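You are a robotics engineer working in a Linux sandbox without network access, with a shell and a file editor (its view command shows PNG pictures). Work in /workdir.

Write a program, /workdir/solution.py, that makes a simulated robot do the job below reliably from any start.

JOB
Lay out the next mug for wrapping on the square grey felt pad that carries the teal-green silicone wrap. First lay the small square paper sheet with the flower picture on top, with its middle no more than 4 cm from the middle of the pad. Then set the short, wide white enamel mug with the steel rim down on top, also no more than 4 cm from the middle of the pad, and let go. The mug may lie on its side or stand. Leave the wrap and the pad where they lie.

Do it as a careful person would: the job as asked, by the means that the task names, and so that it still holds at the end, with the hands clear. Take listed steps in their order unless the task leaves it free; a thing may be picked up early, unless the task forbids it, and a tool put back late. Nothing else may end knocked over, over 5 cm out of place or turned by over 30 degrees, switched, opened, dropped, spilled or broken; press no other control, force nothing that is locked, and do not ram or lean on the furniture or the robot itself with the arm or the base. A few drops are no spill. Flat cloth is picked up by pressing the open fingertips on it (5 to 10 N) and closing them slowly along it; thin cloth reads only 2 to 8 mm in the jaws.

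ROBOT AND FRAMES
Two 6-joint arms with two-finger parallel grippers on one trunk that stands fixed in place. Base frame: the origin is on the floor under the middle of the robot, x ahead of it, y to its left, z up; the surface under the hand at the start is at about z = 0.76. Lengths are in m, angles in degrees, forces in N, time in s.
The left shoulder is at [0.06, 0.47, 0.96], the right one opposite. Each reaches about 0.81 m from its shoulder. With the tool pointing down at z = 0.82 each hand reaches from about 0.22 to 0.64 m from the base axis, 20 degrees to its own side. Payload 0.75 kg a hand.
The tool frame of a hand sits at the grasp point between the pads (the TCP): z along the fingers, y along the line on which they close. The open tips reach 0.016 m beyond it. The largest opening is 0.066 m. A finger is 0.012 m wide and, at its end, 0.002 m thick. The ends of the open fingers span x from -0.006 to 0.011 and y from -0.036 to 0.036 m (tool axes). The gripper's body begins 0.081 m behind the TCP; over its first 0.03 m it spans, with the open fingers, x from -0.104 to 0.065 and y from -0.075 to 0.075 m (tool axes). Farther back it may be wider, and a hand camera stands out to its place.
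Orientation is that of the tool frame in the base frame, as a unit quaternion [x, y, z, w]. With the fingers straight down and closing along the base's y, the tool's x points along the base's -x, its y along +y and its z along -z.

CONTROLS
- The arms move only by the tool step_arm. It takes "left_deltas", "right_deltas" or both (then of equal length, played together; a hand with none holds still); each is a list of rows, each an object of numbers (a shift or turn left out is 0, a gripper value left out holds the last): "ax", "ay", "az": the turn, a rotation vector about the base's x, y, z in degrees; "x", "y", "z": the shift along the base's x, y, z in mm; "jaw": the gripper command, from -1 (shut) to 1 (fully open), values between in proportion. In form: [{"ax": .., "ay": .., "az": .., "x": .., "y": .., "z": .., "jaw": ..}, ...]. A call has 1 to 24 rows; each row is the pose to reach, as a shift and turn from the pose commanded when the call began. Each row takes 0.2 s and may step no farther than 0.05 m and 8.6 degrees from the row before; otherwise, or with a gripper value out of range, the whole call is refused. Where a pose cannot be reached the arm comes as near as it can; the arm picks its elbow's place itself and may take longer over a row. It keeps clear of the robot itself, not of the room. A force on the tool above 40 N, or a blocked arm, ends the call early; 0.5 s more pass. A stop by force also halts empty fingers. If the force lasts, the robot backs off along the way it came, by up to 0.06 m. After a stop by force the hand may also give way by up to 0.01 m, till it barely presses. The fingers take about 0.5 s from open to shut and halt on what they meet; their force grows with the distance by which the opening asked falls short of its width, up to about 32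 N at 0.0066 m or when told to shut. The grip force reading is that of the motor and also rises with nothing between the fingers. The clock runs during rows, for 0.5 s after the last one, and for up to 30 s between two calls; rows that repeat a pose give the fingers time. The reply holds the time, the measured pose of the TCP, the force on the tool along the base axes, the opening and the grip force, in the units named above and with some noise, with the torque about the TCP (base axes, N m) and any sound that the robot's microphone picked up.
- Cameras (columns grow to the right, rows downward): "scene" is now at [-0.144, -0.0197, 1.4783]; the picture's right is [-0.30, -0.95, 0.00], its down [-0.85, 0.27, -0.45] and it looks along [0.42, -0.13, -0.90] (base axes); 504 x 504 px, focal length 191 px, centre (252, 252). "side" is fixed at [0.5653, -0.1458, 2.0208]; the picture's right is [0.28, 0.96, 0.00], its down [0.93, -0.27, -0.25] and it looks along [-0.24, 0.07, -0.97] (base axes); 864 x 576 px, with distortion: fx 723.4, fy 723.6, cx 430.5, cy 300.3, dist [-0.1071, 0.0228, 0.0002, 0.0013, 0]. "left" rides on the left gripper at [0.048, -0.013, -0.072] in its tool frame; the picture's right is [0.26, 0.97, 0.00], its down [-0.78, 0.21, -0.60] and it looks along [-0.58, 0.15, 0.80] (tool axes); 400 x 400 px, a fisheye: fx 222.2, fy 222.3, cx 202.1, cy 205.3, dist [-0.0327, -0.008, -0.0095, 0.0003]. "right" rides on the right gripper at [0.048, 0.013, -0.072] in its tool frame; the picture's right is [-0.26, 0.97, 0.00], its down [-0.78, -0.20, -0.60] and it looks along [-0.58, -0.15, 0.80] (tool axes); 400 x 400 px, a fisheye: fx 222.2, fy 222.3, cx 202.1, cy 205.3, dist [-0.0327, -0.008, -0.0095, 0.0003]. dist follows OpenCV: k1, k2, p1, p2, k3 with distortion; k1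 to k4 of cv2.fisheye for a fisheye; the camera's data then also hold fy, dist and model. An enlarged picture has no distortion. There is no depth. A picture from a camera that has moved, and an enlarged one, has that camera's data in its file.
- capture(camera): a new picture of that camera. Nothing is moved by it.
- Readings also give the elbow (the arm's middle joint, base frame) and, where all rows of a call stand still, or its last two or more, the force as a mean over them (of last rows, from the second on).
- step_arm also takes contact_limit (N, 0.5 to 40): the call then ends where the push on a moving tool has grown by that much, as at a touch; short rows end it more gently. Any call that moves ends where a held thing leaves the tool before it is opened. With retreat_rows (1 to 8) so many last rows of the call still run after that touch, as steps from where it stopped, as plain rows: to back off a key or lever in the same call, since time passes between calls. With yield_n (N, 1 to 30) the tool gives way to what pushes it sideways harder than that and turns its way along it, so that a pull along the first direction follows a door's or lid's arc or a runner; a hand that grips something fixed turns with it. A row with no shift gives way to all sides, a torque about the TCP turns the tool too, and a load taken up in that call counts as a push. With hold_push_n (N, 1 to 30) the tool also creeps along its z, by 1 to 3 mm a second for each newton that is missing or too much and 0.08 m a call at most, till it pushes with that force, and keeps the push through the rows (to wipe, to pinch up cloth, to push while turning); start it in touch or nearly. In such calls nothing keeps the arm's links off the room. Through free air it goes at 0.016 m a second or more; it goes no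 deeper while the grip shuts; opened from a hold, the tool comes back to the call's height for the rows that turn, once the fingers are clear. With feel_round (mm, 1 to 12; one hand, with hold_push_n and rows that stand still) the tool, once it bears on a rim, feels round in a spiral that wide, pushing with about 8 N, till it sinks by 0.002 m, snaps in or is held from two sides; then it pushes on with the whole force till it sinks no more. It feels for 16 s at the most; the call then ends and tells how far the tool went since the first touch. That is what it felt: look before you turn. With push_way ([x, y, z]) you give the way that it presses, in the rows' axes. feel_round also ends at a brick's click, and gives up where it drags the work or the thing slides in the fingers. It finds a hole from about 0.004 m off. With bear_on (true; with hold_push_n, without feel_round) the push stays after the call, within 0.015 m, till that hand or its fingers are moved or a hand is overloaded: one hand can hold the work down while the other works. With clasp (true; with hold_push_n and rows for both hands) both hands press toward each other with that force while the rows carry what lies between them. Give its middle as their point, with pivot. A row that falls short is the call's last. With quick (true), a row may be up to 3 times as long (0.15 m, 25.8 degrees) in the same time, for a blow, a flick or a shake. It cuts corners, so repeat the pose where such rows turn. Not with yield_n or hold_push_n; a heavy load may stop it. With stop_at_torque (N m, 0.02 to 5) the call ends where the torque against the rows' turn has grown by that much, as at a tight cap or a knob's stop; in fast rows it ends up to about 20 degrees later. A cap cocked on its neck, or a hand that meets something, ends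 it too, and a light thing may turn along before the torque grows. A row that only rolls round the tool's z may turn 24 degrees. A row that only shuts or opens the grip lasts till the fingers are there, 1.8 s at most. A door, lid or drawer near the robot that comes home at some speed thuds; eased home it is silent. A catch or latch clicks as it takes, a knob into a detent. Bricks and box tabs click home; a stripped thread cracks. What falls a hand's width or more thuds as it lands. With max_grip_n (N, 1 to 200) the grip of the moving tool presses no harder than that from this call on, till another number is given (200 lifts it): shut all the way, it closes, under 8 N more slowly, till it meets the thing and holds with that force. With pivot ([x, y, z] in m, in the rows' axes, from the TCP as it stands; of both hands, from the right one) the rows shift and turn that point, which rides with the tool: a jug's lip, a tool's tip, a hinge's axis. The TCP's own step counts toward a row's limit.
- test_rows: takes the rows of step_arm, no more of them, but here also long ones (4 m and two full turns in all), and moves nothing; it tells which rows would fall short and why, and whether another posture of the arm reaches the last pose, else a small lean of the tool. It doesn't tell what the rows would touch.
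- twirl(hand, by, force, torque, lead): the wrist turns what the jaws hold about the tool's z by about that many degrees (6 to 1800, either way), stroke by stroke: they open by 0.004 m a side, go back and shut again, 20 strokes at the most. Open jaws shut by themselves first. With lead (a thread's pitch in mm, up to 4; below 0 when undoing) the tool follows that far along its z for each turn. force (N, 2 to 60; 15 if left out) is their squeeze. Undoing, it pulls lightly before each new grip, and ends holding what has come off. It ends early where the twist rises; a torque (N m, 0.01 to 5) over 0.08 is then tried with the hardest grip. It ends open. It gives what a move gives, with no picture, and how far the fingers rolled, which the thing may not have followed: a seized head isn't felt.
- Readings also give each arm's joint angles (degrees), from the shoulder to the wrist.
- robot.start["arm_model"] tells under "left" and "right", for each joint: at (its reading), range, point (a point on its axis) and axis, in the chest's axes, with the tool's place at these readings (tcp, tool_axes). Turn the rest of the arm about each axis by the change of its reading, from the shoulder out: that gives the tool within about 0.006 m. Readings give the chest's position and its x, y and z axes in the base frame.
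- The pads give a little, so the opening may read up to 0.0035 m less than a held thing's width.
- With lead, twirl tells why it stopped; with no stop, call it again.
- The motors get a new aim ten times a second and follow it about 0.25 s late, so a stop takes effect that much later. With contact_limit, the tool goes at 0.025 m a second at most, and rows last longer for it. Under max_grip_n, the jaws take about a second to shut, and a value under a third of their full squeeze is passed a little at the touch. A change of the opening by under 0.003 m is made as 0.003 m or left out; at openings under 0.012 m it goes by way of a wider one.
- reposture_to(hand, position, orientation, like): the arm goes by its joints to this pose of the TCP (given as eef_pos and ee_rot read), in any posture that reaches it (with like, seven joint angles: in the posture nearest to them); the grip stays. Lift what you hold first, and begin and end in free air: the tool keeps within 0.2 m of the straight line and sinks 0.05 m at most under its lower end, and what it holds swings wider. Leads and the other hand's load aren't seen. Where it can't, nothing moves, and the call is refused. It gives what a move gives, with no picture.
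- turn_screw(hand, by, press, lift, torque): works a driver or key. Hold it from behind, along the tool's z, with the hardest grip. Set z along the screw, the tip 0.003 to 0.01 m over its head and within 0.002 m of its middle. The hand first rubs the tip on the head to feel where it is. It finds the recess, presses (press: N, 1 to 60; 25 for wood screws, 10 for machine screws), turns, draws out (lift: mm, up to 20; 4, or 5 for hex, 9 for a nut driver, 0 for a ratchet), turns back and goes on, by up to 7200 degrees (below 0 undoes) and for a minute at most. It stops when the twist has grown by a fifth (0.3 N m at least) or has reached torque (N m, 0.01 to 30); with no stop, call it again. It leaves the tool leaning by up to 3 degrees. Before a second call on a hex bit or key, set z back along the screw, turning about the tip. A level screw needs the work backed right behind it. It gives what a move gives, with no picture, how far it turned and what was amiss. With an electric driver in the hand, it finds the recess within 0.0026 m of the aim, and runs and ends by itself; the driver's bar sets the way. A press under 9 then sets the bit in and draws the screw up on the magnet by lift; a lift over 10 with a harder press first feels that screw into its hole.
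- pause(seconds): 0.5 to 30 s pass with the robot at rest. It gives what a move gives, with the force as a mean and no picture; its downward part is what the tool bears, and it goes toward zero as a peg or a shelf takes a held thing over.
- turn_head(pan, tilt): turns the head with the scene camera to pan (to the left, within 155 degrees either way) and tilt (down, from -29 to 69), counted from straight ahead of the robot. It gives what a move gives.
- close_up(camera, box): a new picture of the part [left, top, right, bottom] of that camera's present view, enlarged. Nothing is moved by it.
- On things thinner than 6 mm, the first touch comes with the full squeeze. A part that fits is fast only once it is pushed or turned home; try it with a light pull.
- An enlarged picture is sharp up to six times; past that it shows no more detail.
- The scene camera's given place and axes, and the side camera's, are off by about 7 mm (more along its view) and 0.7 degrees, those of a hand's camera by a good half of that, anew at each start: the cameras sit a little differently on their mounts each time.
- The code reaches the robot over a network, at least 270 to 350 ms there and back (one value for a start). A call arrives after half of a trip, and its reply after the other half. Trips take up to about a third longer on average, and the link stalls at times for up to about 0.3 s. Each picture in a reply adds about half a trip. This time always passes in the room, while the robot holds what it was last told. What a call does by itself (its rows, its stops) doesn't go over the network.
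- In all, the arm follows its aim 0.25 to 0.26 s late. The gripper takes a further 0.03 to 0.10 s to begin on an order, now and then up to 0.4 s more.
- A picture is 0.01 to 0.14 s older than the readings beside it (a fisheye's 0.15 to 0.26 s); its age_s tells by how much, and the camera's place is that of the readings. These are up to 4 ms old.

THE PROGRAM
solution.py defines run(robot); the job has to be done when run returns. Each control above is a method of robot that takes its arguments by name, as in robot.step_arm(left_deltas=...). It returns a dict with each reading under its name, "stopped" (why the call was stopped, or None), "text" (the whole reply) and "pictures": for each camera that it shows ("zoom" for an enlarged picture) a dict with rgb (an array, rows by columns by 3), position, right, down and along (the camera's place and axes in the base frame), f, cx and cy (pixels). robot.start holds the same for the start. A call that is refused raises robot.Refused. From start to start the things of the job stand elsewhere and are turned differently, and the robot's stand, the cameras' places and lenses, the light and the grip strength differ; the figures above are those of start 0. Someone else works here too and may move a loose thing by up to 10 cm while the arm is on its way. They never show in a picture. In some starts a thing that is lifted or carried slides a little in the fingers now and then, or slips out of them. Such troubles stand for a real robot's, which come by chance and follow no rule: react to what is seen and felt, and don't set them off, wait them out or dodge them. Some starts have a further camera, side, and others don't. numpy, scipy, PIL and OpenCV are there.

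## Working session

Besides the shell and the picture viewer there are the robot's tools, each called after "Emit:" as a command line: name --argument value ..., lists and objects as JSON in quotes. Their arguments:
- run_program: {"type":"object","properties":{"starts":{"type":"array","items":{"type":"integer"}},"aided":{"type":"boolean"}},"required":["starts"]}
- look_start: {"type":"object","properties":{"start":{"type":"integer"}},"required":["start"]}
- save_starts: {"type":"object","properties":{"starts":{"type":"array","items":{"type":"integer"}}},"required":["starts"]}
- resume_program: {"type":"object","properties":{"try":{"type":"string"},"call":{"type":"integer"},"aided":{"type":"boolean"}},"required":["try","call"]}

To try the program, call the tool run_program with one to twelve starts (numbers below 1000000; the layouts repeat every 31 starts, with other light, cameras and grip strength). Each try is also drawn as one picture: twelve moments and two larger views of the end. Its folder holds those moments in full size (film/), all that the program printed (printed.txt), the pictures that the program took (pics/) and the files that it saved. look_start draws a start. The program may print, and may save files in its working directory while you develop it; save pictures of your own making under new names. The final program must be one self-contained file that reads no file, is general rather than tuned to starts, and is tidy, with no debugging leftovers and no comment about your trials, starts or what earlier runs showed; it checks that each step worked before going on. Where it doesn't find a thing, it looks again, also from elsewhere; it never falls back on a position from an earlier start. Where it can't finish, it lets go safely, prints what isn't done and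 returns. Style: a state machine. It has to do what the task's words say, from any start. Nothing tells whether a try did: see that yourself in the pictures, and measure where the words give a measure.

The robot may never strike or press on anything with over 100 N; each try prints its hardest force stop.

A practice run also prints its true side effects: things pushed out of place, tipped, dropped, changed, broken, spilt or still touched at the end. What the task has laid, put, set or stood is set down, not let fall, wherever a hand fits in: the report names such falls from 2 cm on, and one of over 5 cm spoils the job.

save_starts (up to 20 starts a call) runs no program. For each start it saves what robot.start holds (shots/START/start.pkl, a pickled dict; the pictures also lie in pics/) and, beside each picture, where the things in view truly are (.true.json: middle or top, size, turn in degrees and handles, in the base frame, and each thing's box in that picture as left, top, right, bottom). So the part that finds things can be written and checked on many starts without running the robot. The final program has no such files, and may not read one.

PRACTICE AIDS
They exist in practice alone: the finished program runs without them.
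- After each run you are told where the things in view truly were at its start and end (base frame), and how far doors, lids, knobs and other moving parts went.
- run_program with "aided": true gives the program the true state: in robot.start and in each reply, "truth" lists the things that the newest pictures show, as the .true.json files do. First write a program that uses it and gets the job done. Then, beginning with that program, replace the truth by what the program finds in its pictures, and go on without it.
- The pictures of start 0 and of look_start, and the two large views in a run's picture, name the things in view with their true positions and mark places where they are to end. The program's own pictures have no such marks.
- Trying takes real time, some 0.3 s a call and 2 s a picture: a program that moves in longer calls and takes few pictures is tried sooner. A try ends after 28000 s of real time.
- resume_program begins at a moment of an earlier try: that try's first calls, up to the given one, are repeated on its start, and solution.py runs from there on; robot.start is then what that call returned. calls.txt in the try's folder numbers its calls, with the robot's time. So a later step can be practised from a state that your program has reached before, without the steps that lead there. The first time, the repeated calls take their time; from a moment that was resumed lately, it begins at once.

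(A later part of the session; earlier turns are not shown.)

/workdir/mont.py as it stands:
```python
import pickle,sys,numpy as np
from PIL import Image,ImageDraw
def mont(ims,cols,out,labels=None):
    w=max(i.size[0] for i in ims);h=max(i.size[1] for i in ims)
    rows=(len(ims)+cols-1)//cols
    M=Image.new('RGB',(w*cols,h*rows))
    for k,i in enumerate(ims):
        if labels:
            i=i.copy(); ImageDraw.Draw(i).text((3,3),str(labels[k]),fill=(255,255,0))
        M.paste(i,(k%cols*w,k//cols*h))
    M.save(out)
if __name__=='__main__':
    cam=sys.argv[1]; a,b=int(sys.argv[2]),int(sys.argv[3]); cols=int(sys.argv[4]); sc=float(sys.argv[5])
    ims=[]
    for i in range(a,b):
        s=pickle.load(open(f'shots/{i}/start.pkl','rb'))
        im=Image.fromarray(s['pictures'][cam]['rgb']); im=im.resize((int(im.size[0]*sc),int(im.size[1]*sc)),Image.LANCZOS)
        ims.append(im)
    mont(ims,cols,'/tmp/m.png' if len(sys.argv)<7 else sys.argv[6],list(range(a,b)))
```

Emit:
run_program --starts '[7,38,69]' --aided true

```text
start 7: the program ran to its end; ended at 144 s after 80 calls; force stops 0; side effects: none; picture: runs/008_start7/film.png
truly, at the start (base frame, m): coaster transfer sheet middle [0.4, 0.26, 0.761], its own corners [[0.447, 0.312, 0.762], [0.453, 0.213, 0.761], [0.353, 0.207, 0.762], [0.347, 0.307, 0.762]], 100% lying open; pressing pad middle [0.32, -0.056, 0.766], turned 110.0 degrees; enamel mug middle [0.352, -0.3, 0.799], turned -28.0 degrees; teal silicone wrap hook bar middle [0.361, -0.163, 0.776], turned 111.0 degrees; oven glove middle [0.342, 0.821, 0.774], turned -86.0 degrees; coaster blank middle [0.58, -0.57, 0.762], turned -84.0 degrees
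truly, at the end (base frame, m): coaster transfer sheet middle [0.399, 0.254, 0.762], its own corners [[0.444, 0.308, 0.761], [0.446, 0.214, 0.76], [0.36, 0.207, 0.76], [0.352, 0.292, 0.76]], 100% lying open; pressing pad middle [0.32, -0.056, 0.766], turned 110.0 degrees; enamel mug middle [0.352, -0.3, 0.799], turned -28.0 degrees; tumbler lid middle [0.592, 0.138, 0.768], turned -70.0 degrees; teal silicone wrap hasp middle [0.281, 0.047, 0.786], turned to 124.1 degrees (shut 0.0, open -80.0); teal silicone wrap latch bar middle [0.281, 0.048, 0.776], turned 111.0 degrees; teal silicone wrap middle [0.32, -0.056, 0.774], its own corners [[0.412, -0.132, 0.778], [0.339, 0.062, 0.778], [0.228, 0.02, 0.778], [0.301, -0.174, 0.778]], 100% lying open; basket release button middle [0.771, 0.231, 0.95], slid to -0.0 (shut 0.0, open 0.005); button guard middle [0.77, 0.23, 0.956], slid to 0.0 (shut 0.0, open 0.022); steel tumbler middle [0.739, 0.069, 0.802], turned -64.0 degrees; teal silicone wrap hook bar middle [0.361, -0.163, 0.776], turned 111.0 degrees; tumbler transfer paper middle [0.745, 0.067, 0.806], its own corners [[0.684, 0.017, 0.838], [0.7, -0.001, 0.806], [0.831, 0.072, 0.812], [0.813, 0.094, 0.839]], 30% lying open; seam tape middle [0.725, 0.015, 0.806], turned -55.0 degrees; trivet middle [0.63, -0.42, 0.769], turned -85.0 degrees; coaster blank middle [0.58, -0.57, 0.762], turned -84.0 degrees; air fryer drawer middle [0.803, 0.306, 0.864], slid to 0.0 (shut 0.0, open 0.235)
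truly, parts that move: teal silicone wrap hasp turns from 0 (shut) to -80 (open) degrees: 124.1 at the start, 124.1 to 124.1 on the way, 124.1 at the end; basket release button slides from 0 (shut) to 5 (open) mm: -0 at the start, -0 to -0 on the way, -0 at the end; button guard slides from 0 (shut) to 22 (open) mm: 0 at the start, 0 to 0 on the way, 0 at the end; air fryer drawer slides from 0 (shut) to 235 (open) mm: 0 at the start, 0 to 0 on the way, 0 at the end; air fryer timer dial turns from 0 (shut) to 300 (open) degrees: 0 at the start, 0 to 0 on the way, 0 at the end

start 38: the program ran to its end; ended at 141 s after 80 calls; force stops 0; side effects: none; picture: runs/008_start38/film.png
truly, at the start (base frame, m): coaster transfer sheet middle [0.4, 0.26, 0.761], its own corners [[0.447, 0.312, 0.762], [0.453, 0.213, 0.761], [0.353, 0.207, 0.762], [0.347, 0.307, 0.762]], 100% lying open; pressing pad middle [0.32, -0.056, 0.766], turned 110.0 degrees; enamel mug middle [0.352, -0.3, 0.799], turned -28.0 degrees; teal silicone wrap hook bar middle [0.361, -0.163, 0.776], turned 111.0 degrees; oven glove middle [0.342, 0.821, 0.774], turned -86.0 degrees; coaster blank middle [0.58, -0.57, 0.762], turned -84.0 degrees
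truly, at the end (base frame, m): coaster transfer sheet middle [0.371, 0.275, 0.762], its own corners [[0.421, 0.313, 0.76], [0.413, 0.219, 0.76], [0.314, 0.234, 0.76], [0.346, 0.31, 0.776]], 100% lying open; pressing pad middle [0.32, -0.056, 0.766], turned 110.0 degrees; enamel mug middle [0.352, -0.3, 0.799], turned -28.0 degrees; tumbler lid middle [0.592, 0.138, 0.768], turned -70.0 degrees; teal silicone wrap hasp middle [0.281, 0.047, 0.786], turned to 124.1 degrees (shut 0.0, open -80.0); teal silicone wrap latch bar middle [0.281, 0.048, 0.776], turned 111.0 degrees; teal silicone wrap middle [0.32, -0.056, 0.774], its own corners [[0.412, -0.132, 0.778], [0.339, 0.062, 0.778], [0.228, 0.02, 0.778], [0.301, -0.174, 0.778]], 100% lying open; teal silicone wrap hook bar middle [0.361, -0.163, 0.776], turned 111.0 degrees; trivet middle [0.63, -0.42, 0.769], turned -85.0 degrees; coaster blank middle [0.58, -0.57, 0.762], turned -84.0 degrees; steel tumbler middle [0.739, 0.069, 0.802], turned -64.0 degrees; tumbler transfer paper middle [0.745, 0.067, 0.806], its own corners [[0.684, 0.017, 0.838], [0.7, -0.001, 0.806], [0.831, 0.072, 0.812], [0.813, 0.094, 0.839]], 30% lying open; air fryer drawer middle [0.803, 0.306, 0.864], slid to 0.0 (shut 0.0, open 0.235); air fryer timer dial middle [0.797, 0.292, 1.045], turned to 0.0 degrees (shut 0.0, open 300.0); butcher paper sheet middle [0.59, -0.166, 0.76], its own corners [[0.572, -0.017, 0.76], [0.47, -0.256, 0.761], [0.609, -0.315, 0.761], [0.71, -0.076, 0.76]], 100% lying open; transfer sheet box middle [0.703, 0.541, 0.783], turned 43.0 degrees
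truly, parts that move: teal silicone wrap hasp turns from 0 (shut) to -80 (open) degrees: 124.1 at the start, 124.1 to 124.1 on the way, 124.1 at the end; air fryer drawer slides from 0 (shut) to 235 (open) mm: 0 at the start, 0 to 0 on the way, 0 at the end; air fryer timer dial turns from 0 (shut) to 300 (open) degrees: 0 at the start, 0 to 0 on the way, 0 at the end; tape drum turns from 0 (shut) to 360 (open) degrees: -0 at the start, -0 to -0 on the way, -0 at the end; air fryer temperature dial turns from 0 (shut) to 240 (open) degrees: 0 at the start, 0 to 0 on the way, 0 at the end; basket release button slides from 0 (shut) to 5 (open) mm: -0 at the start, -0 to -0 on the way, -0 at the end

start 69: the program ran to its end; ended at 150 s after 80 calls; force stops 0; side effects: none; picture: runs/008_start69/film.png
truly, at the start (base frame, m): coaster transfer sheet middle [0.4, 0.26, 0.761], its own corners [[0.447, 0.312, 0.762], [0.453, 0.213, 0.761], [0.353, 0.207, 0.762], [0.347, 0.307, 0.762]], 100% lying open; pressing pad middle [0.32, -0.056, 0.766], turned 110.0 degrees; enamel mug middle [0.352, -0.3, 0.799], turned -28.0 degrees; teal silicone wrap hook bar middle [0.361, -0.163, 0.776], turned 111.0 degrees; oven glove middle [0.342, 0.821, 0.774], turned -86.0 degrees; coaster blank middle [0.58, -0.57, 0.762], turned -84.0 degrees
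truly, at the end (base frame, m): coaster transfer sheet middle [0.404, 0.253, 0.763], its own corners [[0.45, 0.306, 0.76], [0.457, 0.207, 0.76], [0.367, 0.209, 0.761], [0.358, 0.292, 0.76]], 100% lying open; pressing pad middle [0.32, -0.056, 0.766], turned 110.0 degrees; enamel mug middle [0.352, -0.3, 0.799], turned -28.0 degrees; tumbler lid middle [0.592, 0.138, 0.768], turned -70.0 degrees; teal silicone wrap hasp middle [0.281, 0.047, 0.786], turned to 124.1 degrees (shut 0.0, open -80.0); teal silicone wrap latch bar middle [0.281, 0.048, 0.776], turned 111.0 degrees; steel tumbler middle [0.739, 0.069, 0.802], turned -64.0 degrees; teal silicone wrap middle [0.32, -0.056, 0.774], its own corners [[0.412, -0.132, 0.778], [0.339, 0.062, 0.778], [0.228, 0.02, 0.778], [0.301, -0.174, 0.778]], 100% lying open; tumbler transfer paper middle [0.745, 0.067, 0.806], its own corners [[0.684, 0.017, 0.838], [0.7, -0.001, 0.806], [0.831, 0.072, 0.812], [0.813, 0.094, 0.839]], 30% lying open; teal silicone wrap hook bar middle [0.361, -0.163, 0.776], turned 111.0 degrees; trivet middle [0.63, -0.42, 0.769], turned -85.0 degrees; air fryer drawer middle [0.803, 0.306, 0.864], slid to 0.0 (shut 0.0, open 0.235); coaster blank middle [0.58, -0.57, 0.762], turned -84.0 degrees; air fryer timer dial middle [0.797, 0.292, 1.045], turned to 0.0 degrees (shut 0.0, open 300.0); air fryer temperature dial middle [0.819, 0.34, 1.066], turned to 0.0 degrees (shut 0.0, open 240.0); transfer sheet box middle [0.703, 0.541, 0.783], turned 43.0 degrees
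truly, parts that move: teal silicone wrap hasp turns from 0 (shut) to -80 (open) degrees: 124.1 at the start, 124.1 to 124.1 on the way, 124.1 at the end; air fryer drawer slides from 0 (shut) to 235 (open) mm: 0 at the start, 0 to 0 on the way, 0 at the end; button guard slides from 0 (shut) to 22 (open) mm: 0 at the start, 0 to 0 on the way, 0 at the end; air fryer timer dial turns from 0 (shut) to 300 (open) degrees: 0 at the start, 0 to 0 on the way, 0 at the end; basket release button slides from 0 (shut) to 5 (open) mm: -0 at the start, -0 to -0 on the way, -0 at the end; tape drum turns from 0 (shut) to 360 (open) degrees: -0 at the start, -0 to -0 on the way, -0 at the end; air fryer temperature dial turns from 0 (shut) to 240 (open) degrees: 0 at the start, 0 to 0 on the way, 0 at the end
```

```bash
cd /workdir; grep RES runs/008_*/log.txt | sed 's/runs.008_//; s/.log.txt//' | tr -d "'"
```

```text
start38:RES 0 [135, 0.012, 2.0, 5] roll 2.8 d 13 lat -1 lift op0.0 d[-48, 52, 95] z[101, 28, 90, 154] 0.32 | end op30.4 d[-14, 13, 1] z[2, 0, 1, 17] 1.0
start38:RES 1 [225, 0.018, -1, 5] roll -1.2 d 16 lat 0 lift op0.0 d[-15, -7, 1] z[2, 0, 1, 17] 1.0 | end op30.0 d[-15, -7, 1] z[2, 0, 1, 17] 1.0
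start38:RES 2 [45, 0.015, 3, 5] roll 2.3 d 12 lat -6 lift op0.0 d[-4, 15, 1] z[-1, -1, -1, 15] 1.0 | end op30.0 d[-4, 15, 1] z[-1, -1, -1, 15] 1.0
start38:RES 3 [315, 0.015, 0.5, 5] roll -0.6 d 11 lat -1 lift op0.0 d[4, -6, 1] z[-1, -1, -1, 15] 1.0 | end op30.0 d[4, -6, 1] z[-1, -1, -1, 15] 1.0
start69:RES 0 [135, 0.018, 1.5, 5] roll 2.9 d 21 lat -1 lift op1.1 d[-27, 25, 105] z[99, 44, 112, 152] 0.55 | end op30.2 d[4, 0, 0] z[1, 0, 1, 1] 1.0
start69:RES 1 [225, 0.014, 1.5, 5] roll 1.5 d 13 lat -0 lift op0.0 d[-10, -4, 2] z[-1, -1, 0, -1] 0.99 | end op30.0 d[-10, -4, 2] z[-1, -1, 0, -1] 0.99
start69:RES 2 [45, 0.011, 1.5, 5] roll -0.1 d 11 lat -1 lift op0.0 d[7, 3, 2] z[-1, -1, 0, -1] 1.0 | end op30.5 d[7, 3, 2] z[-1, -1, 0, -1] 1.0
start69:RES 3 [315, 0.018, 0, 5] roll -0.8 d 15 lat 1 lift op0.0 d[3, -6, 2] z[-1, -1, 0, -1] 1.0 | end op30.0 d[3, -6, 2] z[-1, -1, 0, -1] 1.0
start7:RES 0 [135, 0.015, 1.5, 5] roll 2.8 d 18 lat -0 lift op1.3 d[-29, 29, 103] z[99, 39, 108, 154] 0.49 | end op29.5 d[5, -2, 0] z[1, 0, 1, 0] 1.0
start7:RES 1 [225, 0.018, 3, 5] roll 3.2 d 18 lat -0 lift op0.0 d[-11, 1, 1] z[0, -1, -1, -1] 1.0 | end op30.0 d[-11, 1, 1] z[0, -1, -1, -1] 1.0
start7:RES 2 [45, 0.018, 1.5, 5] roll 1.3 d 18 lat 1 lift op0.0 d[-3, 0, 1] z[0, -1, -1, -1] 1.0 | end op30.0 d[-3, 0, 1] z[0, -1, -1, -1] 1.0
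start7:RES 3 [315, 0.022, 1.5, 5] roll 0.5 d 18 lat 1 lift op1.6 d[23, -21, 101] z[103, 139, 100, 49] 0.6 | end op30.2 d[8, -5, 1] z[0, -1, -1, -1] 1.0
```

```bash
cd /workdir; ls; cat base.py; cat vis.py
```

```text
__pycache__
base.py
claims
e1.py
e2.py
e3.py
geo.py
harness.py
lay.py
mont.py
mx.py
mz.py
pics
runs
shots
show.sh
solution.py
start0
t1.py
t2.py
vis.py
import numpy as np, cv2, pickle
from scipy.spatial.transform import Rotation as Rot
from PIL import Image
DOWN=Rot.from_quat([0,1,0,0])
def down(yaw=0): return Rot.from_euler('z',yaw,degrees=True)*DOWN
class B:
    def __init__(s,robot):
        s.r=robot; s.st=robot.start; s.truth={}; s.note(robot.start); s.n=0
    def note(s,r):
        if 'left_eef_pos' in r: s.st=r
        tr=r.get('truth')
        if tr:
            if isinstance(tr,dict): tr=tr.get('things',tr)
            for t in tr: s.truth[t['name']]=t
        return r
    def pos(s,h): return np.array(s.st[h+'_eef_pos'])
    def rot(s,h): return Rot.from_quat(s.st[h+'_ee_rot'])
    def log(s,h,tag=''):
        st=s.st
        print(tag,'t',st['t'],'p',st[h+'_eef_pos'],'rv',np.round((s.rot(h)*DOWN.inv()).as_rotvec(degrees=True),1),'F',st[h+'_ft_force'],'T',st[h+'_wrist_torque'],'op',st[h+'_opening'],st[h+'_finger_force'],'stop',st['stopped'])
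    def rows(s,h,rows,**k):
        return s.note(s.r.step_arm(**{h+'_deltas':rows},**k))
    def rel(s,h,d,rv=(0,0,0),jaw=None,step=0.035,astep=7,hold=0,**k):
        d=np.array(d,float);rv=np.array(rv,float)
        n=max(1,int(np.ceil(max(np.linalg.norm(d)/step,np.linalg.norm(rv)/astep))))
        m=int(np.ceil(n/(24-hold)))
        n=int(np.ceil(n/m))
        for j in range(m):
            rows=[]
            for i in list(range(1,n+1))+[n]*hold:
                a=d/m*i/n*1000;b=rv/m*i/n
                row=dict(x=a[0],y=a[1],z=a[2],ax=b[0],ay=b[1],az=b[2])
                if jaw is not None: row['jaw']=jaw
                rows.append({q:float(v) for q,v in row.items()})
            r=s.rows(h,rows,**k)
            if r['stopped']: break
        return r
    def go(s,h,p,R=None,it=2,**k):
        for _ in range(it):
            rv=(0,0,0) if R is None else (R*s.rot(h).inv()).as_rotvec(degrees=True)
            r=s.rel(h,np.array(p)-s.pos(h),rv,**k)
            s.log(h,'go')
            if r['stopped']: break
        return r
    def save(s,pic,name):
        s.n+=1
        Image.fromarray(pic['rgb']).save(f'x{s.n:02d}_{name}.png')
        pickle.dump((pic,{k:v for k,v in s.st.items() if k!='pictures'},dict(s.truth)),open(f'x{s.n:02d}_{name}.pkl','wb'))
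    def cap(s,c,name=''):
        r=s.note(s.r.capture(camera=c)); p=r['pictures'][c]; s.save(p,c+name); return p
    def zoom(s,c,P,half,name=''):
        cam=s.cams[c]
        uv=project(cam,np.array([P]))[0]; z=np.dot(np.array(P)-cam['position'],cam['along'])
        h=half*cam['f']/z
        H,W=cam['rgb'].shape[:2]
        box=[int(max(0,uv[0]-h)),int(max(0,uv[1]-h)),int(min(W,uv[0]+h)),int(min(H,uv[1]+h))]
        r=s.note(s.r.close_up(camera=c,box=box)); p=r['pictures']['zoom']; s.save(p,'z'+c+name); return p
def project(cam,P):
    d=np.asarray(P,float)-cam['position']
    x,y,z=d@cam['right'],d@cam['down'],d@cam['along']
    if cam.get('model')=='fisheye':
        r=np.hypot(x,y);th=np.arctan2(r,z);k=cam['dist']
        td=th*(1+k[0]*th**2+k[1]*th**4+k[2]*th**6+k[3]*th**8);sc=td/np.maximum(r,1e-9)
        u,v=x*sc,y*sc
    else:
        u,v=x/z,y/z
        if cam.get('model')=='radial':
            k=cam['dist'];r2=u*u+v*v;g=1+k[0]*r2+k[1]*r2*r2;u,v=u*g,v*g
    return np.stack([cam['cx']+cam['f']*u,cam['cy']+cam.get('fy',cam['f'])*v],-1)
import numpy as np, cv2
from scipy.spatial.transform import Rotation as Rot
from scipy.optimize import least_squares
from scipy.ndimage import map_coordinates
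from base import project
TABLE=0.76; SIDE=0.10
def sample(img,uv):
    uv=uv.astype(np.float32)
    return cv2.remap(img,uv[...,0],uv[...,1],cv2.INTER_LINEAR)
def top_view(cam,c,half,z,res):
    a=np.arange(-half,half+res/2,res)
    X,Y=np.meshgrid(c[0]+a,c[1]+a,indexing='ij')
    P=np.stack([X,Y,np.full_like(X,z)],-1)
    return sample(cam['rgb'].astype(np.float32),project(cam,P)),P
def rot2(a):
    a=np.radians(a);return np.array([[np.cos(a),-np.sin(a)],[np.sin(a),np.cos(a)]])
def ink(rgb):
    """how far the colours differ from the white around them"""
    rgb=rgb.astype(np.float32)
    white=cv2.GaussianBlur(cv2.dilate(cv2.GaussianBlur(rgb,(0,0),1.5),np.ones((61,61),np.uint8)),(0,0),10)
    return rgb/np.maximum(white,30)
def chroma(rgb,white):
    q=rgb/white
    s=q.sum(-1)+0.15
    return np.stack([(q[...,0]-q[...,1])/s,((q[...,0]+q[...,1])/2-q[...,2])/s],-1)
def fit_square(cam,c):
    res=0.0005;half=0.1
    img,P=top_view(cam,c,half,TABLE+0.001,res)
    white=np.median(img.reshape(-1,3),0)
    g=np.log(img.mean(-1)+5)
    col=np.linalg.norm(cv2.GaussianBlur(chroma(img,white),(0,0),1.5),axis=-1)>0.025
    bad=cv2.dilate((col|(img.mean(-1)<0.6*white.mean())).astype(np.uint8),np.ones((9,9),np.uint8))>0
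    g=cv2.GaussianBlur(g,(0,0),1.2)
    gx,gy=np.gradient(g);gx[bad]=0;gy[bad]=0
    n=g.shape[0];best=(-1,)
    k=int(round(SIDE/res/2));m=int(0.025/res)
    for yaw in np.arange(-45,45,1.5):
        R=rot2(yaw);a=np.arange(n)-(n-1)/2
        I=np.stack(np.meshgrid(a,a,indexing='ij'),-1)@R.T+(n-1)/2
        u=sample(gx*R[0,0]+gy*R[1,0],I[...,::-1]);v=sample(gx*R[0,1]+gy*R[1,1],I[...,::-1])
        u=cv2.blur(np.abs(cv2.blur(np.clip(u,-.02,.02),(21,1))),(2*k-20,1));v=cv2.blur(np.abs(cv2.blur(np.clip(v,-.02,.02),(1,21))),(1,2*k-20))
        u=np.sqrt(np.abs(cv2.dilate(u,np.ones((5,1),np.uint8))));v=np.sqrt(np.abs(cv2.dilate(v,np.ones((1,5),np.uint8))))
        s=np.roll(u,k,0)+np.roll(u,-k,0)+np.roll(v,k,1)+np.roll(v,-k,1)
        s=s[n//2-m:n//2+m+1,n//2-m:n//2+m+1]
        i,j=np.unravel_index(s.argmax(),s.shape)
        if s[i,j]>best[0]: best=(s[i,j],yaw,np.array(c[:2])+R@np.array([i-m,j-m])*res)
    _,yaw,mid=best
    lines=[];grey=cam['rgb'].astype(np.float32).mean(-1)
    t=np.linspace(-0.045,0.045,91);d=np.arange(-0.004,0.00401,0.0001)
    for q in range(4):
        R=rot2(yaw+90*q)
        L=np.stack(np.meshgrid(SIDE/2+d,t,indexing='ij'),-1)@R.T+mid
        strip=sample(grey,project(cam,np.concatenate([L,np.full(L.shape[:2]+(1,),TABLE+0.001)],-1)))
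        e=-np.gradient(cv2.GaussianBlur(np.log(strip+5),(0,0),sigmaX=2,sigmaY=4),axis=0)
        e=np.clip(e,-0.003,0.003)
        bs=max((e[np.clip(np.round(40+o+s*t/0.045).astype(int),0,80),np.arange(91)].mean(),o,s) for o in range(-30,31) for s in range(-15,16))
        lines.append([mid+R@[SIDE/2+(bs[1]+bs[2]*w)*0.0001,0.045*w] for w in (-1,1)])
    cs=[]
    for q in range(4):
        (a,b),(c2,d2)=lines[q],lines[(q+1)%4]
        s=np.linalg.solve(np.stack([b-a,c2-d2],1),c2-a);cs.append(a+s[0]*(b-a))
    return np.array(cs),best[0]
UNIT=np.array([[1,1],[-1,1],[-1,-1],[1,-1]])*SIDE/2
def sheet_model(cam,c):
    cs,score=fit_square(cam,c)
    H=cv2.getPerspectiveTransform(UNIT.astype(np.float32)*1000,cs.astype(np.float32)*1000)
    a=np.linspace(-0.049,0.049,197)
    G=np.stack(np.meshgrid(a,a,indexing='ij'),-1)
    W=cv2.perspectiveTransform(G*1000,H)/1000
    img=sample(cam['rgb'].astype(np.float32),project(cam,np.concatenate([W,np.full(W.shape[:2]+(1,),TABLE+0.001)],-1)))
    e=cs[0]-cs[1]+cs[3]-cs[2];f=cs[0]-cs[3]+cs[1]-cs[2]
    yaw=np.degrees(np.arctan2(e[1]-f[0],e[0]+f[1]))
    return dict(mid=cs.mean(0),yaw=yaw,img=img,grid=G,corners=cs,score=score)
def moved(cam,p):
    R=Rot.from_rotvec(p[3:6]);c=dict(cam);c['position']=cam['position']+p[:3]
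    for k in('right','down','along'):c[k]=R.apply(cam[k])
    return c
def feats(img):
    v=img.mean(-1);ok=v>0.35*np.percentile(v,90)
    white=np.median(img[ok],0) if ok.any() else np.ones(3)
    f=chroma(img,white);f[~ok]=0
    return f,ok
def align(cam,model,mid,yaw):
    """pose correction of the hand camera such that the print, lying at mid/yaw, falls on its image"""
    T,_=feats(model['img']);z=TABLE+0.001
    res=0.001;half=0.12
    img,P=top_view(cam,mid,half,z,res);F,ok=feats(img)
    F=cv2.GaussianBlur(F,(0,0),1.5);best=(-1,)
    for sc in (0.88,1,1.13):
      for dy in np.arange(-15,15.1,3):
        a=np.arange(-0.045,0.0451,res);G=np.stack(np.meshgrid(a,a,indexing='ij'),-1)@rot2(yaw+dy)/sc
        t=cv2.GaussianBlur(sample(T,((G+0.049)/0.0005)[...,::-1]),(0,0),1.5)
        s=cv2.matchTemplate(F,t,cv2.TM_CCOEFF_NORMED);i,j=np.unravel_index(s.argmax(),s.shape)
        if s[i,j]>best[0]:best=(s[i,j],dy,sc,P[i+45,j+45,:2])
    _,dy,sc,at=best
    R=Rot.from_euler('z',-dy,degrees=True)
    pos=np.append(mid,z)+R.apply(cam['position']-np.append(at,z))/sc
    p=np.concatenate([pos-cam['position'],R.as_rotvec()])
    G=model['grid'][::2,::2];W=np.concatenate([G@rot2(yaw).T+mid,np.full(G.shape[:2]+(1,),z)],-1)
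    rgb=cam['rgb'].astype(np.float32)
    for sig in (3,1.5,0.8):
        im=sample(rgb,project(moved(cam,p),W));_,ok=feats(im)
        ok=cv2.erode(ok.astype(np.uint8),np.ones((7,7),np.uint8))>0
        white=np.median(im[ok],0);C=chroma(rgb,white).astype(np.float32)
        t=cv2.GaussianBlur(T[::2,::2]*ok[...,None],(0,0),sig)[ok]
        def cur(p):
            uv=project(moved(cam,p),W)
            f=np.stack([map_coordinates(C[...,k],[uv[...,1],uv[...,0]],order=1) for k in (0,1)],-1)
            return cv2.GaussianBlur(f*ok[...,None],(0,0),sig)[ok]
        def err(p):
            f=cur(p);A=np.c_[f,np.ones(len(f))]
            return (A@np.linalg.lstsq(A,t,rcond=None)[0]-t).ravel()
        r=least_squares(err,p,x_scale=[.001]*3+[.01]*3,diff_step=None,max_nfev=15);p=r.x
    return p,1-np.sum(r.fun**2)/np.sum((t-t.mean(0))**2)
def true_tool(cam,p,pos,rot):
    R=Rot.from_rotvec(p[3:]);return cam['position']+p[:3]+R.apply(np.array(pos)-cam['position']),R*rot
TIP=np.array([0.009,0.033,0.015])
def find_tips(cam,tcp,R):
    g=cv2.GaussianBlur(cam['rgb'].astype(np.float32).max(-1),(0,0),0.6)
    out=[]
    for s in (-1,1):
        t=TIP*[1,s,1]
        u0=project(cam,tcp+R.apply(t))
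        a=np.arange(-24,24.1,0.25);U=np.stack(np.meshgrid(u0[0]+a,u0[1]+a),-1)
        p=sample(g,U)
        lo,hi=np.percentile(p,3),np.percentile(p,60)
        m=p<lo+0.35*(hi-lo)
        e=project(cam,tcp+R.apply(t+[0.001,-s*0.0007,0]))-u0
        q=U[m]
        out.append(q[np.argmax(q@e)])
    return np.array(out)
def mount_shift(cam,tcp,R):
    """where the tool truly is relative to where the camera's data put it, tool axes"""
    uv=find_tips(cam,tcp,R)
    r=least_squares(lambda d:(project(cam,tcp+R.apply(TIP*[[1,-1,1],[1,1,1]]+d))-uv).ravel(),np.zeros(3),x_scale=0.001)
    return r.x,np.abs(r.fun).max()
```

```bash
cd /workdir; cat harness.py; cat solution.py; cat geo.py; cat mx.py mz.py; ls runs; nproc
```

```text
import os,json
from base import *
from vis import *
def jaw(w): return float(np.clip(w/0.033-1,-1,1))
def sh(b,tag=''):
    t=b.truth['coaster transfer sheet']; print('SHEET',tag,t['centre'],[c[2] for c in t['own_corners']],t['top_z'],t['lies_open'])
def claim(name,L):
    os.makedirs('/workdir/claims',exist_ok=True)
    for i,e in enumerate(L):
        try: os.mkdir(f'/workdir/claims/{name}_{i}'); print('EXP',name,i,e); return e
        except FileExistsError: pass
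class H(B):
    def setup(b):
        b.cams=dict(b.r.start['pictures'])
        b.S=np.array(b.truth['coaster transfer sheet']['centre']); b.P=np.array(b.truth['pressing pad']['centre'])
        b.go('right',[0.35,-0.42,1.0],down(0),it=1)
        b.model=sheet_model(b.zoom('scene',b.S,0.09),b.S); print('model',b.model['mid'],b.model['yaw'])
        b.go('left',b.S+[0,0,0.07],down(0),it=1)
        cam=b.cap('left'); b.delta,e=mount_shift(cam,b.pos('left'),b.rot('left')); print('mount',b.delta,e)
        b.measure(cam)
    def measure(b,cam=None):
        cam=cam or b.cap('left')
        p,q=align(cam,b.model,b.S[:2],b.model['yaw'])
        P,R=true_tool(cam,p,b.pos('left'),b.rot('left'))
        b.tip=P+R.apply(b.delta+[0.0045,0,0.015]); b.R=R
        print('measure q',round(q,3),'tip',np.round(b.tip-b.S,4),'rv',np.round((R*DOWN.inv()).as_rotvec(degrees=True),2),'roll',round(np.degrees(R.apply([0,1,0])[2]),2))
    def to(b,tip,R,**k):
        dR=R*b.R.inv()
        off=b.R.apply([0.0045,0,0.015])
        d=tip-b.tip+off-dR.apply(off)
        b.rel('left',d,dR.as_rotvec(degrees=True),**k); b.log('left','to')
    def trial(b,e,k):
        h='left'
        t=b.truth['coaster transfer sheet']; b.S=np.array(t['centre']);b.S[2]=0.761; c=np.array(t['own_corners'])
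        d=c[0]-c[3]+c[1]-c[2]; y=np.degrees(np.arctan2(d[1],d[0])); b.model['yaw']=y
        b.go(h,b.S+[0,0,0.06],down(8),it=1,jaw=1); b.measure()
        T=np.append(b.S[:2]+rot2(y)@[e['u'],e['v']],0.7615); R=down(y+e['yaw'])*Rot.from_euler('xy',[e.get('roll',0),e.get('pitch',0)],degrees=True)
        b.to(T+[0,0,0.025],R); b.measure()
        b.to(T+[0,0,0.008],R,jaw=jaw(e['w0'])); b.measure()
        b.to(T+[0,0,0.002],R,step=0.003)
        b.rows(h,[dict(x=0)]*8,hold_push_n=e['f']); b.log(h,'push'); b.measure(); roll=np.degrees(b.R.apply([0,1,0])[2]); at=rot2(-y)@(b.tip-b.S)[:2]
        n=e.get('n',6); ws=np.linspace(e['w0'],e.get('w1',0),2*n+1)[1:]; out=[]
        def S(tag):
            b.cap(h,f'_{k}{tag}'); b.zoom('scene',b.S,0.09,f'_{k}{tag}'); t=b.truth['coaster transfer sheet']
            out.append(f"{tag} op{b.st['left_opening']*1000:.1f} d{np.round((np.array(t['centre'])-b.S)*1000).astype(int).tolist()} top{t['top_z']} {t['lies_open']}")
            return t
        b.rows(h,[dict(jaw=jaw(w)) for w in ws[:n]],hold_push_n=e['f']); S('half')
        b.rows(h,[dict(jaw=jaw(w)) for w in ws[n:]],hold_push_n=e['f']); S('shut')
        b.rel(h,[0,0,0.07],step=0.008); S('lift')
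        b.rel(h,[0,0,0.785-b.pos(h)[2]],step=0.008); b.rows(h,[dict(jaw=jaw(w)) for w in np.linspace(e.get('w1',0),0.05,5)]); b.rel(h,[0,0,0.12]); t=S('end')
        print('RES',k,e,'roll',round(roll,2),'at',np.round(at*1000),' | '.join(out))
        return t
def quiet(fn):
    import sys,io
    def run(robot):
        o=sys.stdout; sys.stdout=open('log.txt','w',buffering=1)
        try: fn(robot)
        finally: sys.stdout=o
    return run
class H2(H):
    def corner(b,e,k):
        h='left'
        t=b.truth['coaster transfer sheet']; b.S=np.array(t['centre']);b.S[2]=0.761; c=np.array(t['own_corners'])
        d=c[0]-c[3]+c[1]-c[2]; y=np.degrees(np.arctan2(d[1],d[0])); b.model['yaw']=y
        b.go(h,b.S+[0,0,0.06],down(8),it=1,jaw=1); b.measure()
        a=y+e['c']; out=np.append(rot2(a)@[1,0],0); side=np.cross([0,0,1],out)
        sgn=1 if out[1]>0 else -1
        w0=e['d']+e.get('gap',0.01)
        T=b.S+out*(0.0707-e['d']+w0/2)+side*e.get('lat',0); T[2]=0.7615
        R=Rot.from_rotvec(side*e['roll'],degrees=True)*down(a-90*sgn)
        b.to(T+[0,0,0.025],R); b.measure()
        b.to(T+[0,0,0.008],R,jaw=jaw(w0)); b.measure()
        b.to(T+[0,0,0.002],R,step=0.003)
        b.rows(h,[dict(x=0)]*8,hold_push_n=e['f']); b.log(h,'push'); b.measure(); roll=-sgn*np.degrees(b.R.apply([0,1,0])[2])
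        dd=0.0707-(b.tip-b.S)@out+w0/2; lat=(b.tip-b.S)@side; z0=b.pos(h)
        o=[]
        def S(tag,dz=0):
            b.cap(h,f'_{k}{tag}'); b.zoom('scene',b.S+[0,0,dz],0.11,f'_{k}{tag}'); t=b.truth['coaster transfer sheet']
            o.append(f"{tag} op{b.st['left_opening']*1000:.1f} d{np.round((np.array(t['centre'])-b.S)*1000).astype(int).tolist()} z{[round(q[2]*1000)-761 for q in t['own_corners']]} {t['lies_open']}")
            return t
        b.rows(h,[dict(jaw=jaw(w)) for w in np.linspace(w0,0,8)[1:]],hold_push_n=e['f'])
        b.rel(h,[0,0,0.17],step=0.012); S('lift',0.09)
        b.rel(h,z0+[0,0,0.11]-out*0.04-b.pos(h),step=0.015)
        b.rel(h,z0+[0,0,0.004]-b.pos(h),step=0.01); b.rows(h,[dict(jaw=jaw(w)) for w in np.linspace(0,0.03,5)]); b.rel(h,[0,0,0.12],step=0.02); t=S('end')
        print('RES',k,list(e.values()),f'roll {roll:.1f} d {dd*1000:.0f} lat {lat*1000:.0f}',' | '.join(o))
        return t
import sys; sys.path.insert(0,'/workdir')
from harness import *
C=[135,225,45,315]
EX=[[dict(c=c,d=d,roll=r,f=5) for c,(d,r) in zip(C,L)] for L in [
 [(0.018,1.5),(0.014,1.5),(0.011,1.5),(0.018,0)],
 [(0.015,1.5),(0.018,3),(0.018,1.5),(0.022,1.5)],
 [(0.012,2.0),(0.018,-1),(0.015,3),(0.015,0.5)],
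 ]]
@quiet
def run(robot):
    L=claim('c',EX); b=H2(robot); b.setup()
    for k,e in enumerate(L):
        t=b.corner(e,k)
        if t['top_z']>0.785: break
import numpy as np,cv2,pickle
from base import project
def load(i): return pickle.load(open(f'shots/{i}/start.pkl','rb'))
def ortho(cam,z,x0,x1,y0,y1,res):
    xs=np.arange(x1,x0,-res);ys=np.arange(y1,y0,-res)
    X,Y=np.meshgrid(xs,ys,indexing='ij')
    uv=project(cam,np.stack([X,Y,np.full_like(X,z)],-1)).astype(np.float32)
    return cv2.remap(cam['rgb'],uv[...,0],uv[...,1],cv2.INTER_LINEAR)
from scipy.optimize import least_squares
from scipy.spatial.transform import Rotation as Rot
def moved(cam,p):
    R=Rot.from_rotvec(p[3:6]);c=dict(cam);c['position']=cam['position']+p[:3]
    for k in('right','down','along'):c[k]=R.apply(cam[k])
    return c
def pnp(cam,W,uv):
    r=least_squares(lambda p:(project(moved(cam,p),W)-uv).ravel(),np.zeros(6))
    return r.x,np.sqrt(np.mean(r.fun**2))
import sys,glob,os
from PIL import Image
from mont import mont
d=sys.argv[1]; pat=sys.argv[2]; cols=int(sys.argv[3]); sz=int(sys.argv[4])
fs=sorted(sum([glob.glob(f'{d}/{p}') for p in pat.split(',')],[]))
if len(sys.argv)>5: fs=fs[int(sys.argv[5]):int(sys.argv[6])]
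ims=[]
for f in fs:
    i=Image.open(f).convert('RGB'); k=sz/max(i.size); ims.append(i.resize((int(i.size[0]*k),int(i.size[1]*k)),Image.LANCZOS))
mont(ims,cols,'/tmp/m.png',[os.path.basename(f) for f in fs]); print(len(fs),[Image.open(f).size for f in fs[:4]])
import sys,glob,os
from PIL import Image
from mont import mont
ims=[];lab=[]
sz=int(sys.argv[3]);crop=eval(sys.argv[4]) if len(sys.argv)>4 else None
pats=sys.argv[2].split(',')
for d in sys.argv[1].split(','):
  for dd in sorted(glob.glob('runs/'+d),key=lambda s:(s[:8],int(s.split('start')[1]))):
    for p in pats:
        fs=sorted(glob.glob(f'{dd}/{p}'))
        i=Image.open(fs[0]).convert('RGB') if fs else Image.new('RGB',(100,100))
        if crop: i=i.crop([c*i.size[0] for c in crop])
        k=sz/max(i.size); ims.append(i.resize((int(i.size[0]*k),int(i.size[1]*k)),Image.LANCZOS)); lab.append(dd[5:]+' '+(os.path.basename(fs[0]) if fs else ''))
mont(ims,int(sys.argv[5]) if len(sys.argv)>5 else len(pats),'/tmp/m.png',lab)
003_start0
004_start0
005_start0
006_start0
006_start124
006_start155
006_start31
006_start62
006_start93
007_start0
007_start31
007_start62
007_start93
008_start38
008_start69
008_start7
2
```

```bash
cd /workdir; ls runs/008_start7 | head -60; grep RES runs/008_*/log.txt; python mx.py runs/008_start7 'x*left_*lift.png,x*zscene_*lift.png' 4 400
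```

```text
calls.txt
film
film.png
log.txt
pics
printed.txt
solution.py
x01_zscene.pkl
x01_zscene.png
x02_left.pkl
x02_left.png
x03_left.pkl
x03_left.png
x04_left.pkl
x04_left.png
x05_left.pkl
x05_left.png
x06_left.pkl
x06_left.png
x07_left_0lift.pkl
x07_left_0lift.png
x08_zscene_0lift.pkl
x08_zscene_0lift.png
x09_left_0end.pkl
x09_left_0end.png
x10_zscene_0end.pkl
x10_zscene_0end.png
x11_left.pkl
x11_left.png
x12_left.pkl
x12_left.png
x13_left.pkl
x13_left.png
x14_left.pkl
x14_left.png
x15_left_1lift.pkl
x15_left_1lift.png
x16_zscene_1lift.pkl
x16_zscene_1lift.png
x17_left_1end.pkl
x17_left_1end.png
x18_zscene_1end.pkl
x18_zscene_1end.png
x19_left.pkl
x19_left.png
x20_left.pkl
x20_left.png
x21_left.pkl
x21_left.png
x22_left.pkl
x22_left.png
x23_left_2lift.pkl
x23_left_2lift.png
x24_zscene_2lift.pkl
x24_zscene_2lift.png
x25_left_2end.pkl
x25_left_2end.png
x26_zscene_2end.pkl
x26_zscene_2end.png
x27_left.pkl
runs/008_start38/log.txt:RES 0 [135, 0.012, 2.0, 5] roll 2.8 d 13 lat -1 lift op0.0 d[-48, 52, 95] z[101, 28, 90, 154] 0.32 | end op30.4 d[-14, 13, 1] z[2, 0, 1, 17] 1.0
runs/008_start38/log.txt:RES 1 [225, 0.018, -1, 5] roll -1.2 d 16 lat 0 lift op0.0 d[-15, -7, 1] z[2, 0, 1, 17] 1.0 | end op30.0 d[-15, -7, 1] z[2, 0, 1, 17] 1.0
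runs/008_start38/log.txt:RES 2 [45, 0.015, 3, 5] roll 2.3 d 12 lat -6 lift op0.0 d[-4, 15, 1] z[-1, -1, -1, 15] 1.0 | end op30.0 d[-4, 15, 1] z[-1, -1, -1, 15] 1.0
runs/008_start38/log.txt:RES 3 [315, 0.015, 0.5, 5] roll -0.6 d 11 lat -1 lift op0.0 d[4, -6, 1] z[-1, -1, -1, 15] 1.0 | end op30.0 d[4, -6, 1] z[-1, -1, -1, 15] 1.0
runs/008_start69/log.txt:RES 0 [135, 0.018, 1.5, 5] roll 2.9 d 21 lat -1 lift op1.1 d[-27, 25, 105] z[99, 44, 112, 152] 0.55 | end op30.2 d[4, 0, 0] z[1, 0, 1, 1] 1.0
runs/008_start69/log.txt:RES 1 [225, 0.014, 1.5, 5] roll 1.5 d 13 lat -0 lift op0.0 d[-10, -4, 2] z[-1, -1, 0, -1] 0.99 | end op30.0 d[-10, -4, 2] z[-1, -1, 0, -1] 0.99
runs/008_start69/log.txt:RES 2 [45, 0.011, 1.5, 5] roll -0.1 d 11 lat -1 lift op0.0 d[7, 3, 2] z[-1, -1, 0, -1] 1.0 | end op30.5 d[7, 3, 2] z[-1, -1, 0, -1] 1.0
runs/008_start69/log.txt:RES 3 [315, 0.018, 0, 5] roll -0.8 d 15 lat 1 lift op0.0 d[3, -6, 2] z[-1, -1, 0, -1] 1.0 | end op30.0 d[3, -6, 2] z[-1, -1, 0, -1] 1.0
runs/008_start7/log.txt:RES 0 [135, 0.015, 1.5, 5] roll 2.8 d 18 lat -0 lift op1.3 d[-29, 29, 103] z[99, 39, 108, 154] 0.49 | end op29.5 d[5, -2, 0] z[1, 0, 1, 0] 1.0
runs/008_start7/log.txt:RES 1 [225, 0.018, 3, 5] roll 3.2 d 18 lat -0 lift op0.0 d[-11, 1, 1] z[0, -1, -1, -1] 1.0 | end op30.0 d[-11, 1, 1] z[0, -1, -1, -1] 1.0
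runs/008_start7/log.txt:RES 2 [45, 0.018, 1.5, 5] roll 1.3 d 18 lat 1 lift op0.0 d[-3, 0, 1] z[0, -1, -1, -1] 1.0 | end op30.0 d[-3, 0, 1] z[0, -1, -1, -1] 1.0
runs/008_start7/log.txt:RES 3 [315, 0.022, 1.5, 5] roll 0.5 d 18 lat 1 lift op1.6 d[23, -21, 101] z[103, 139, 100, 49] 0.6 | end op30.2 d[8, -5, 1] z[0, -1, -1, -1] 1.0
8 [(400, 400), (504, 504), (400, 400), (504, 504)]
```

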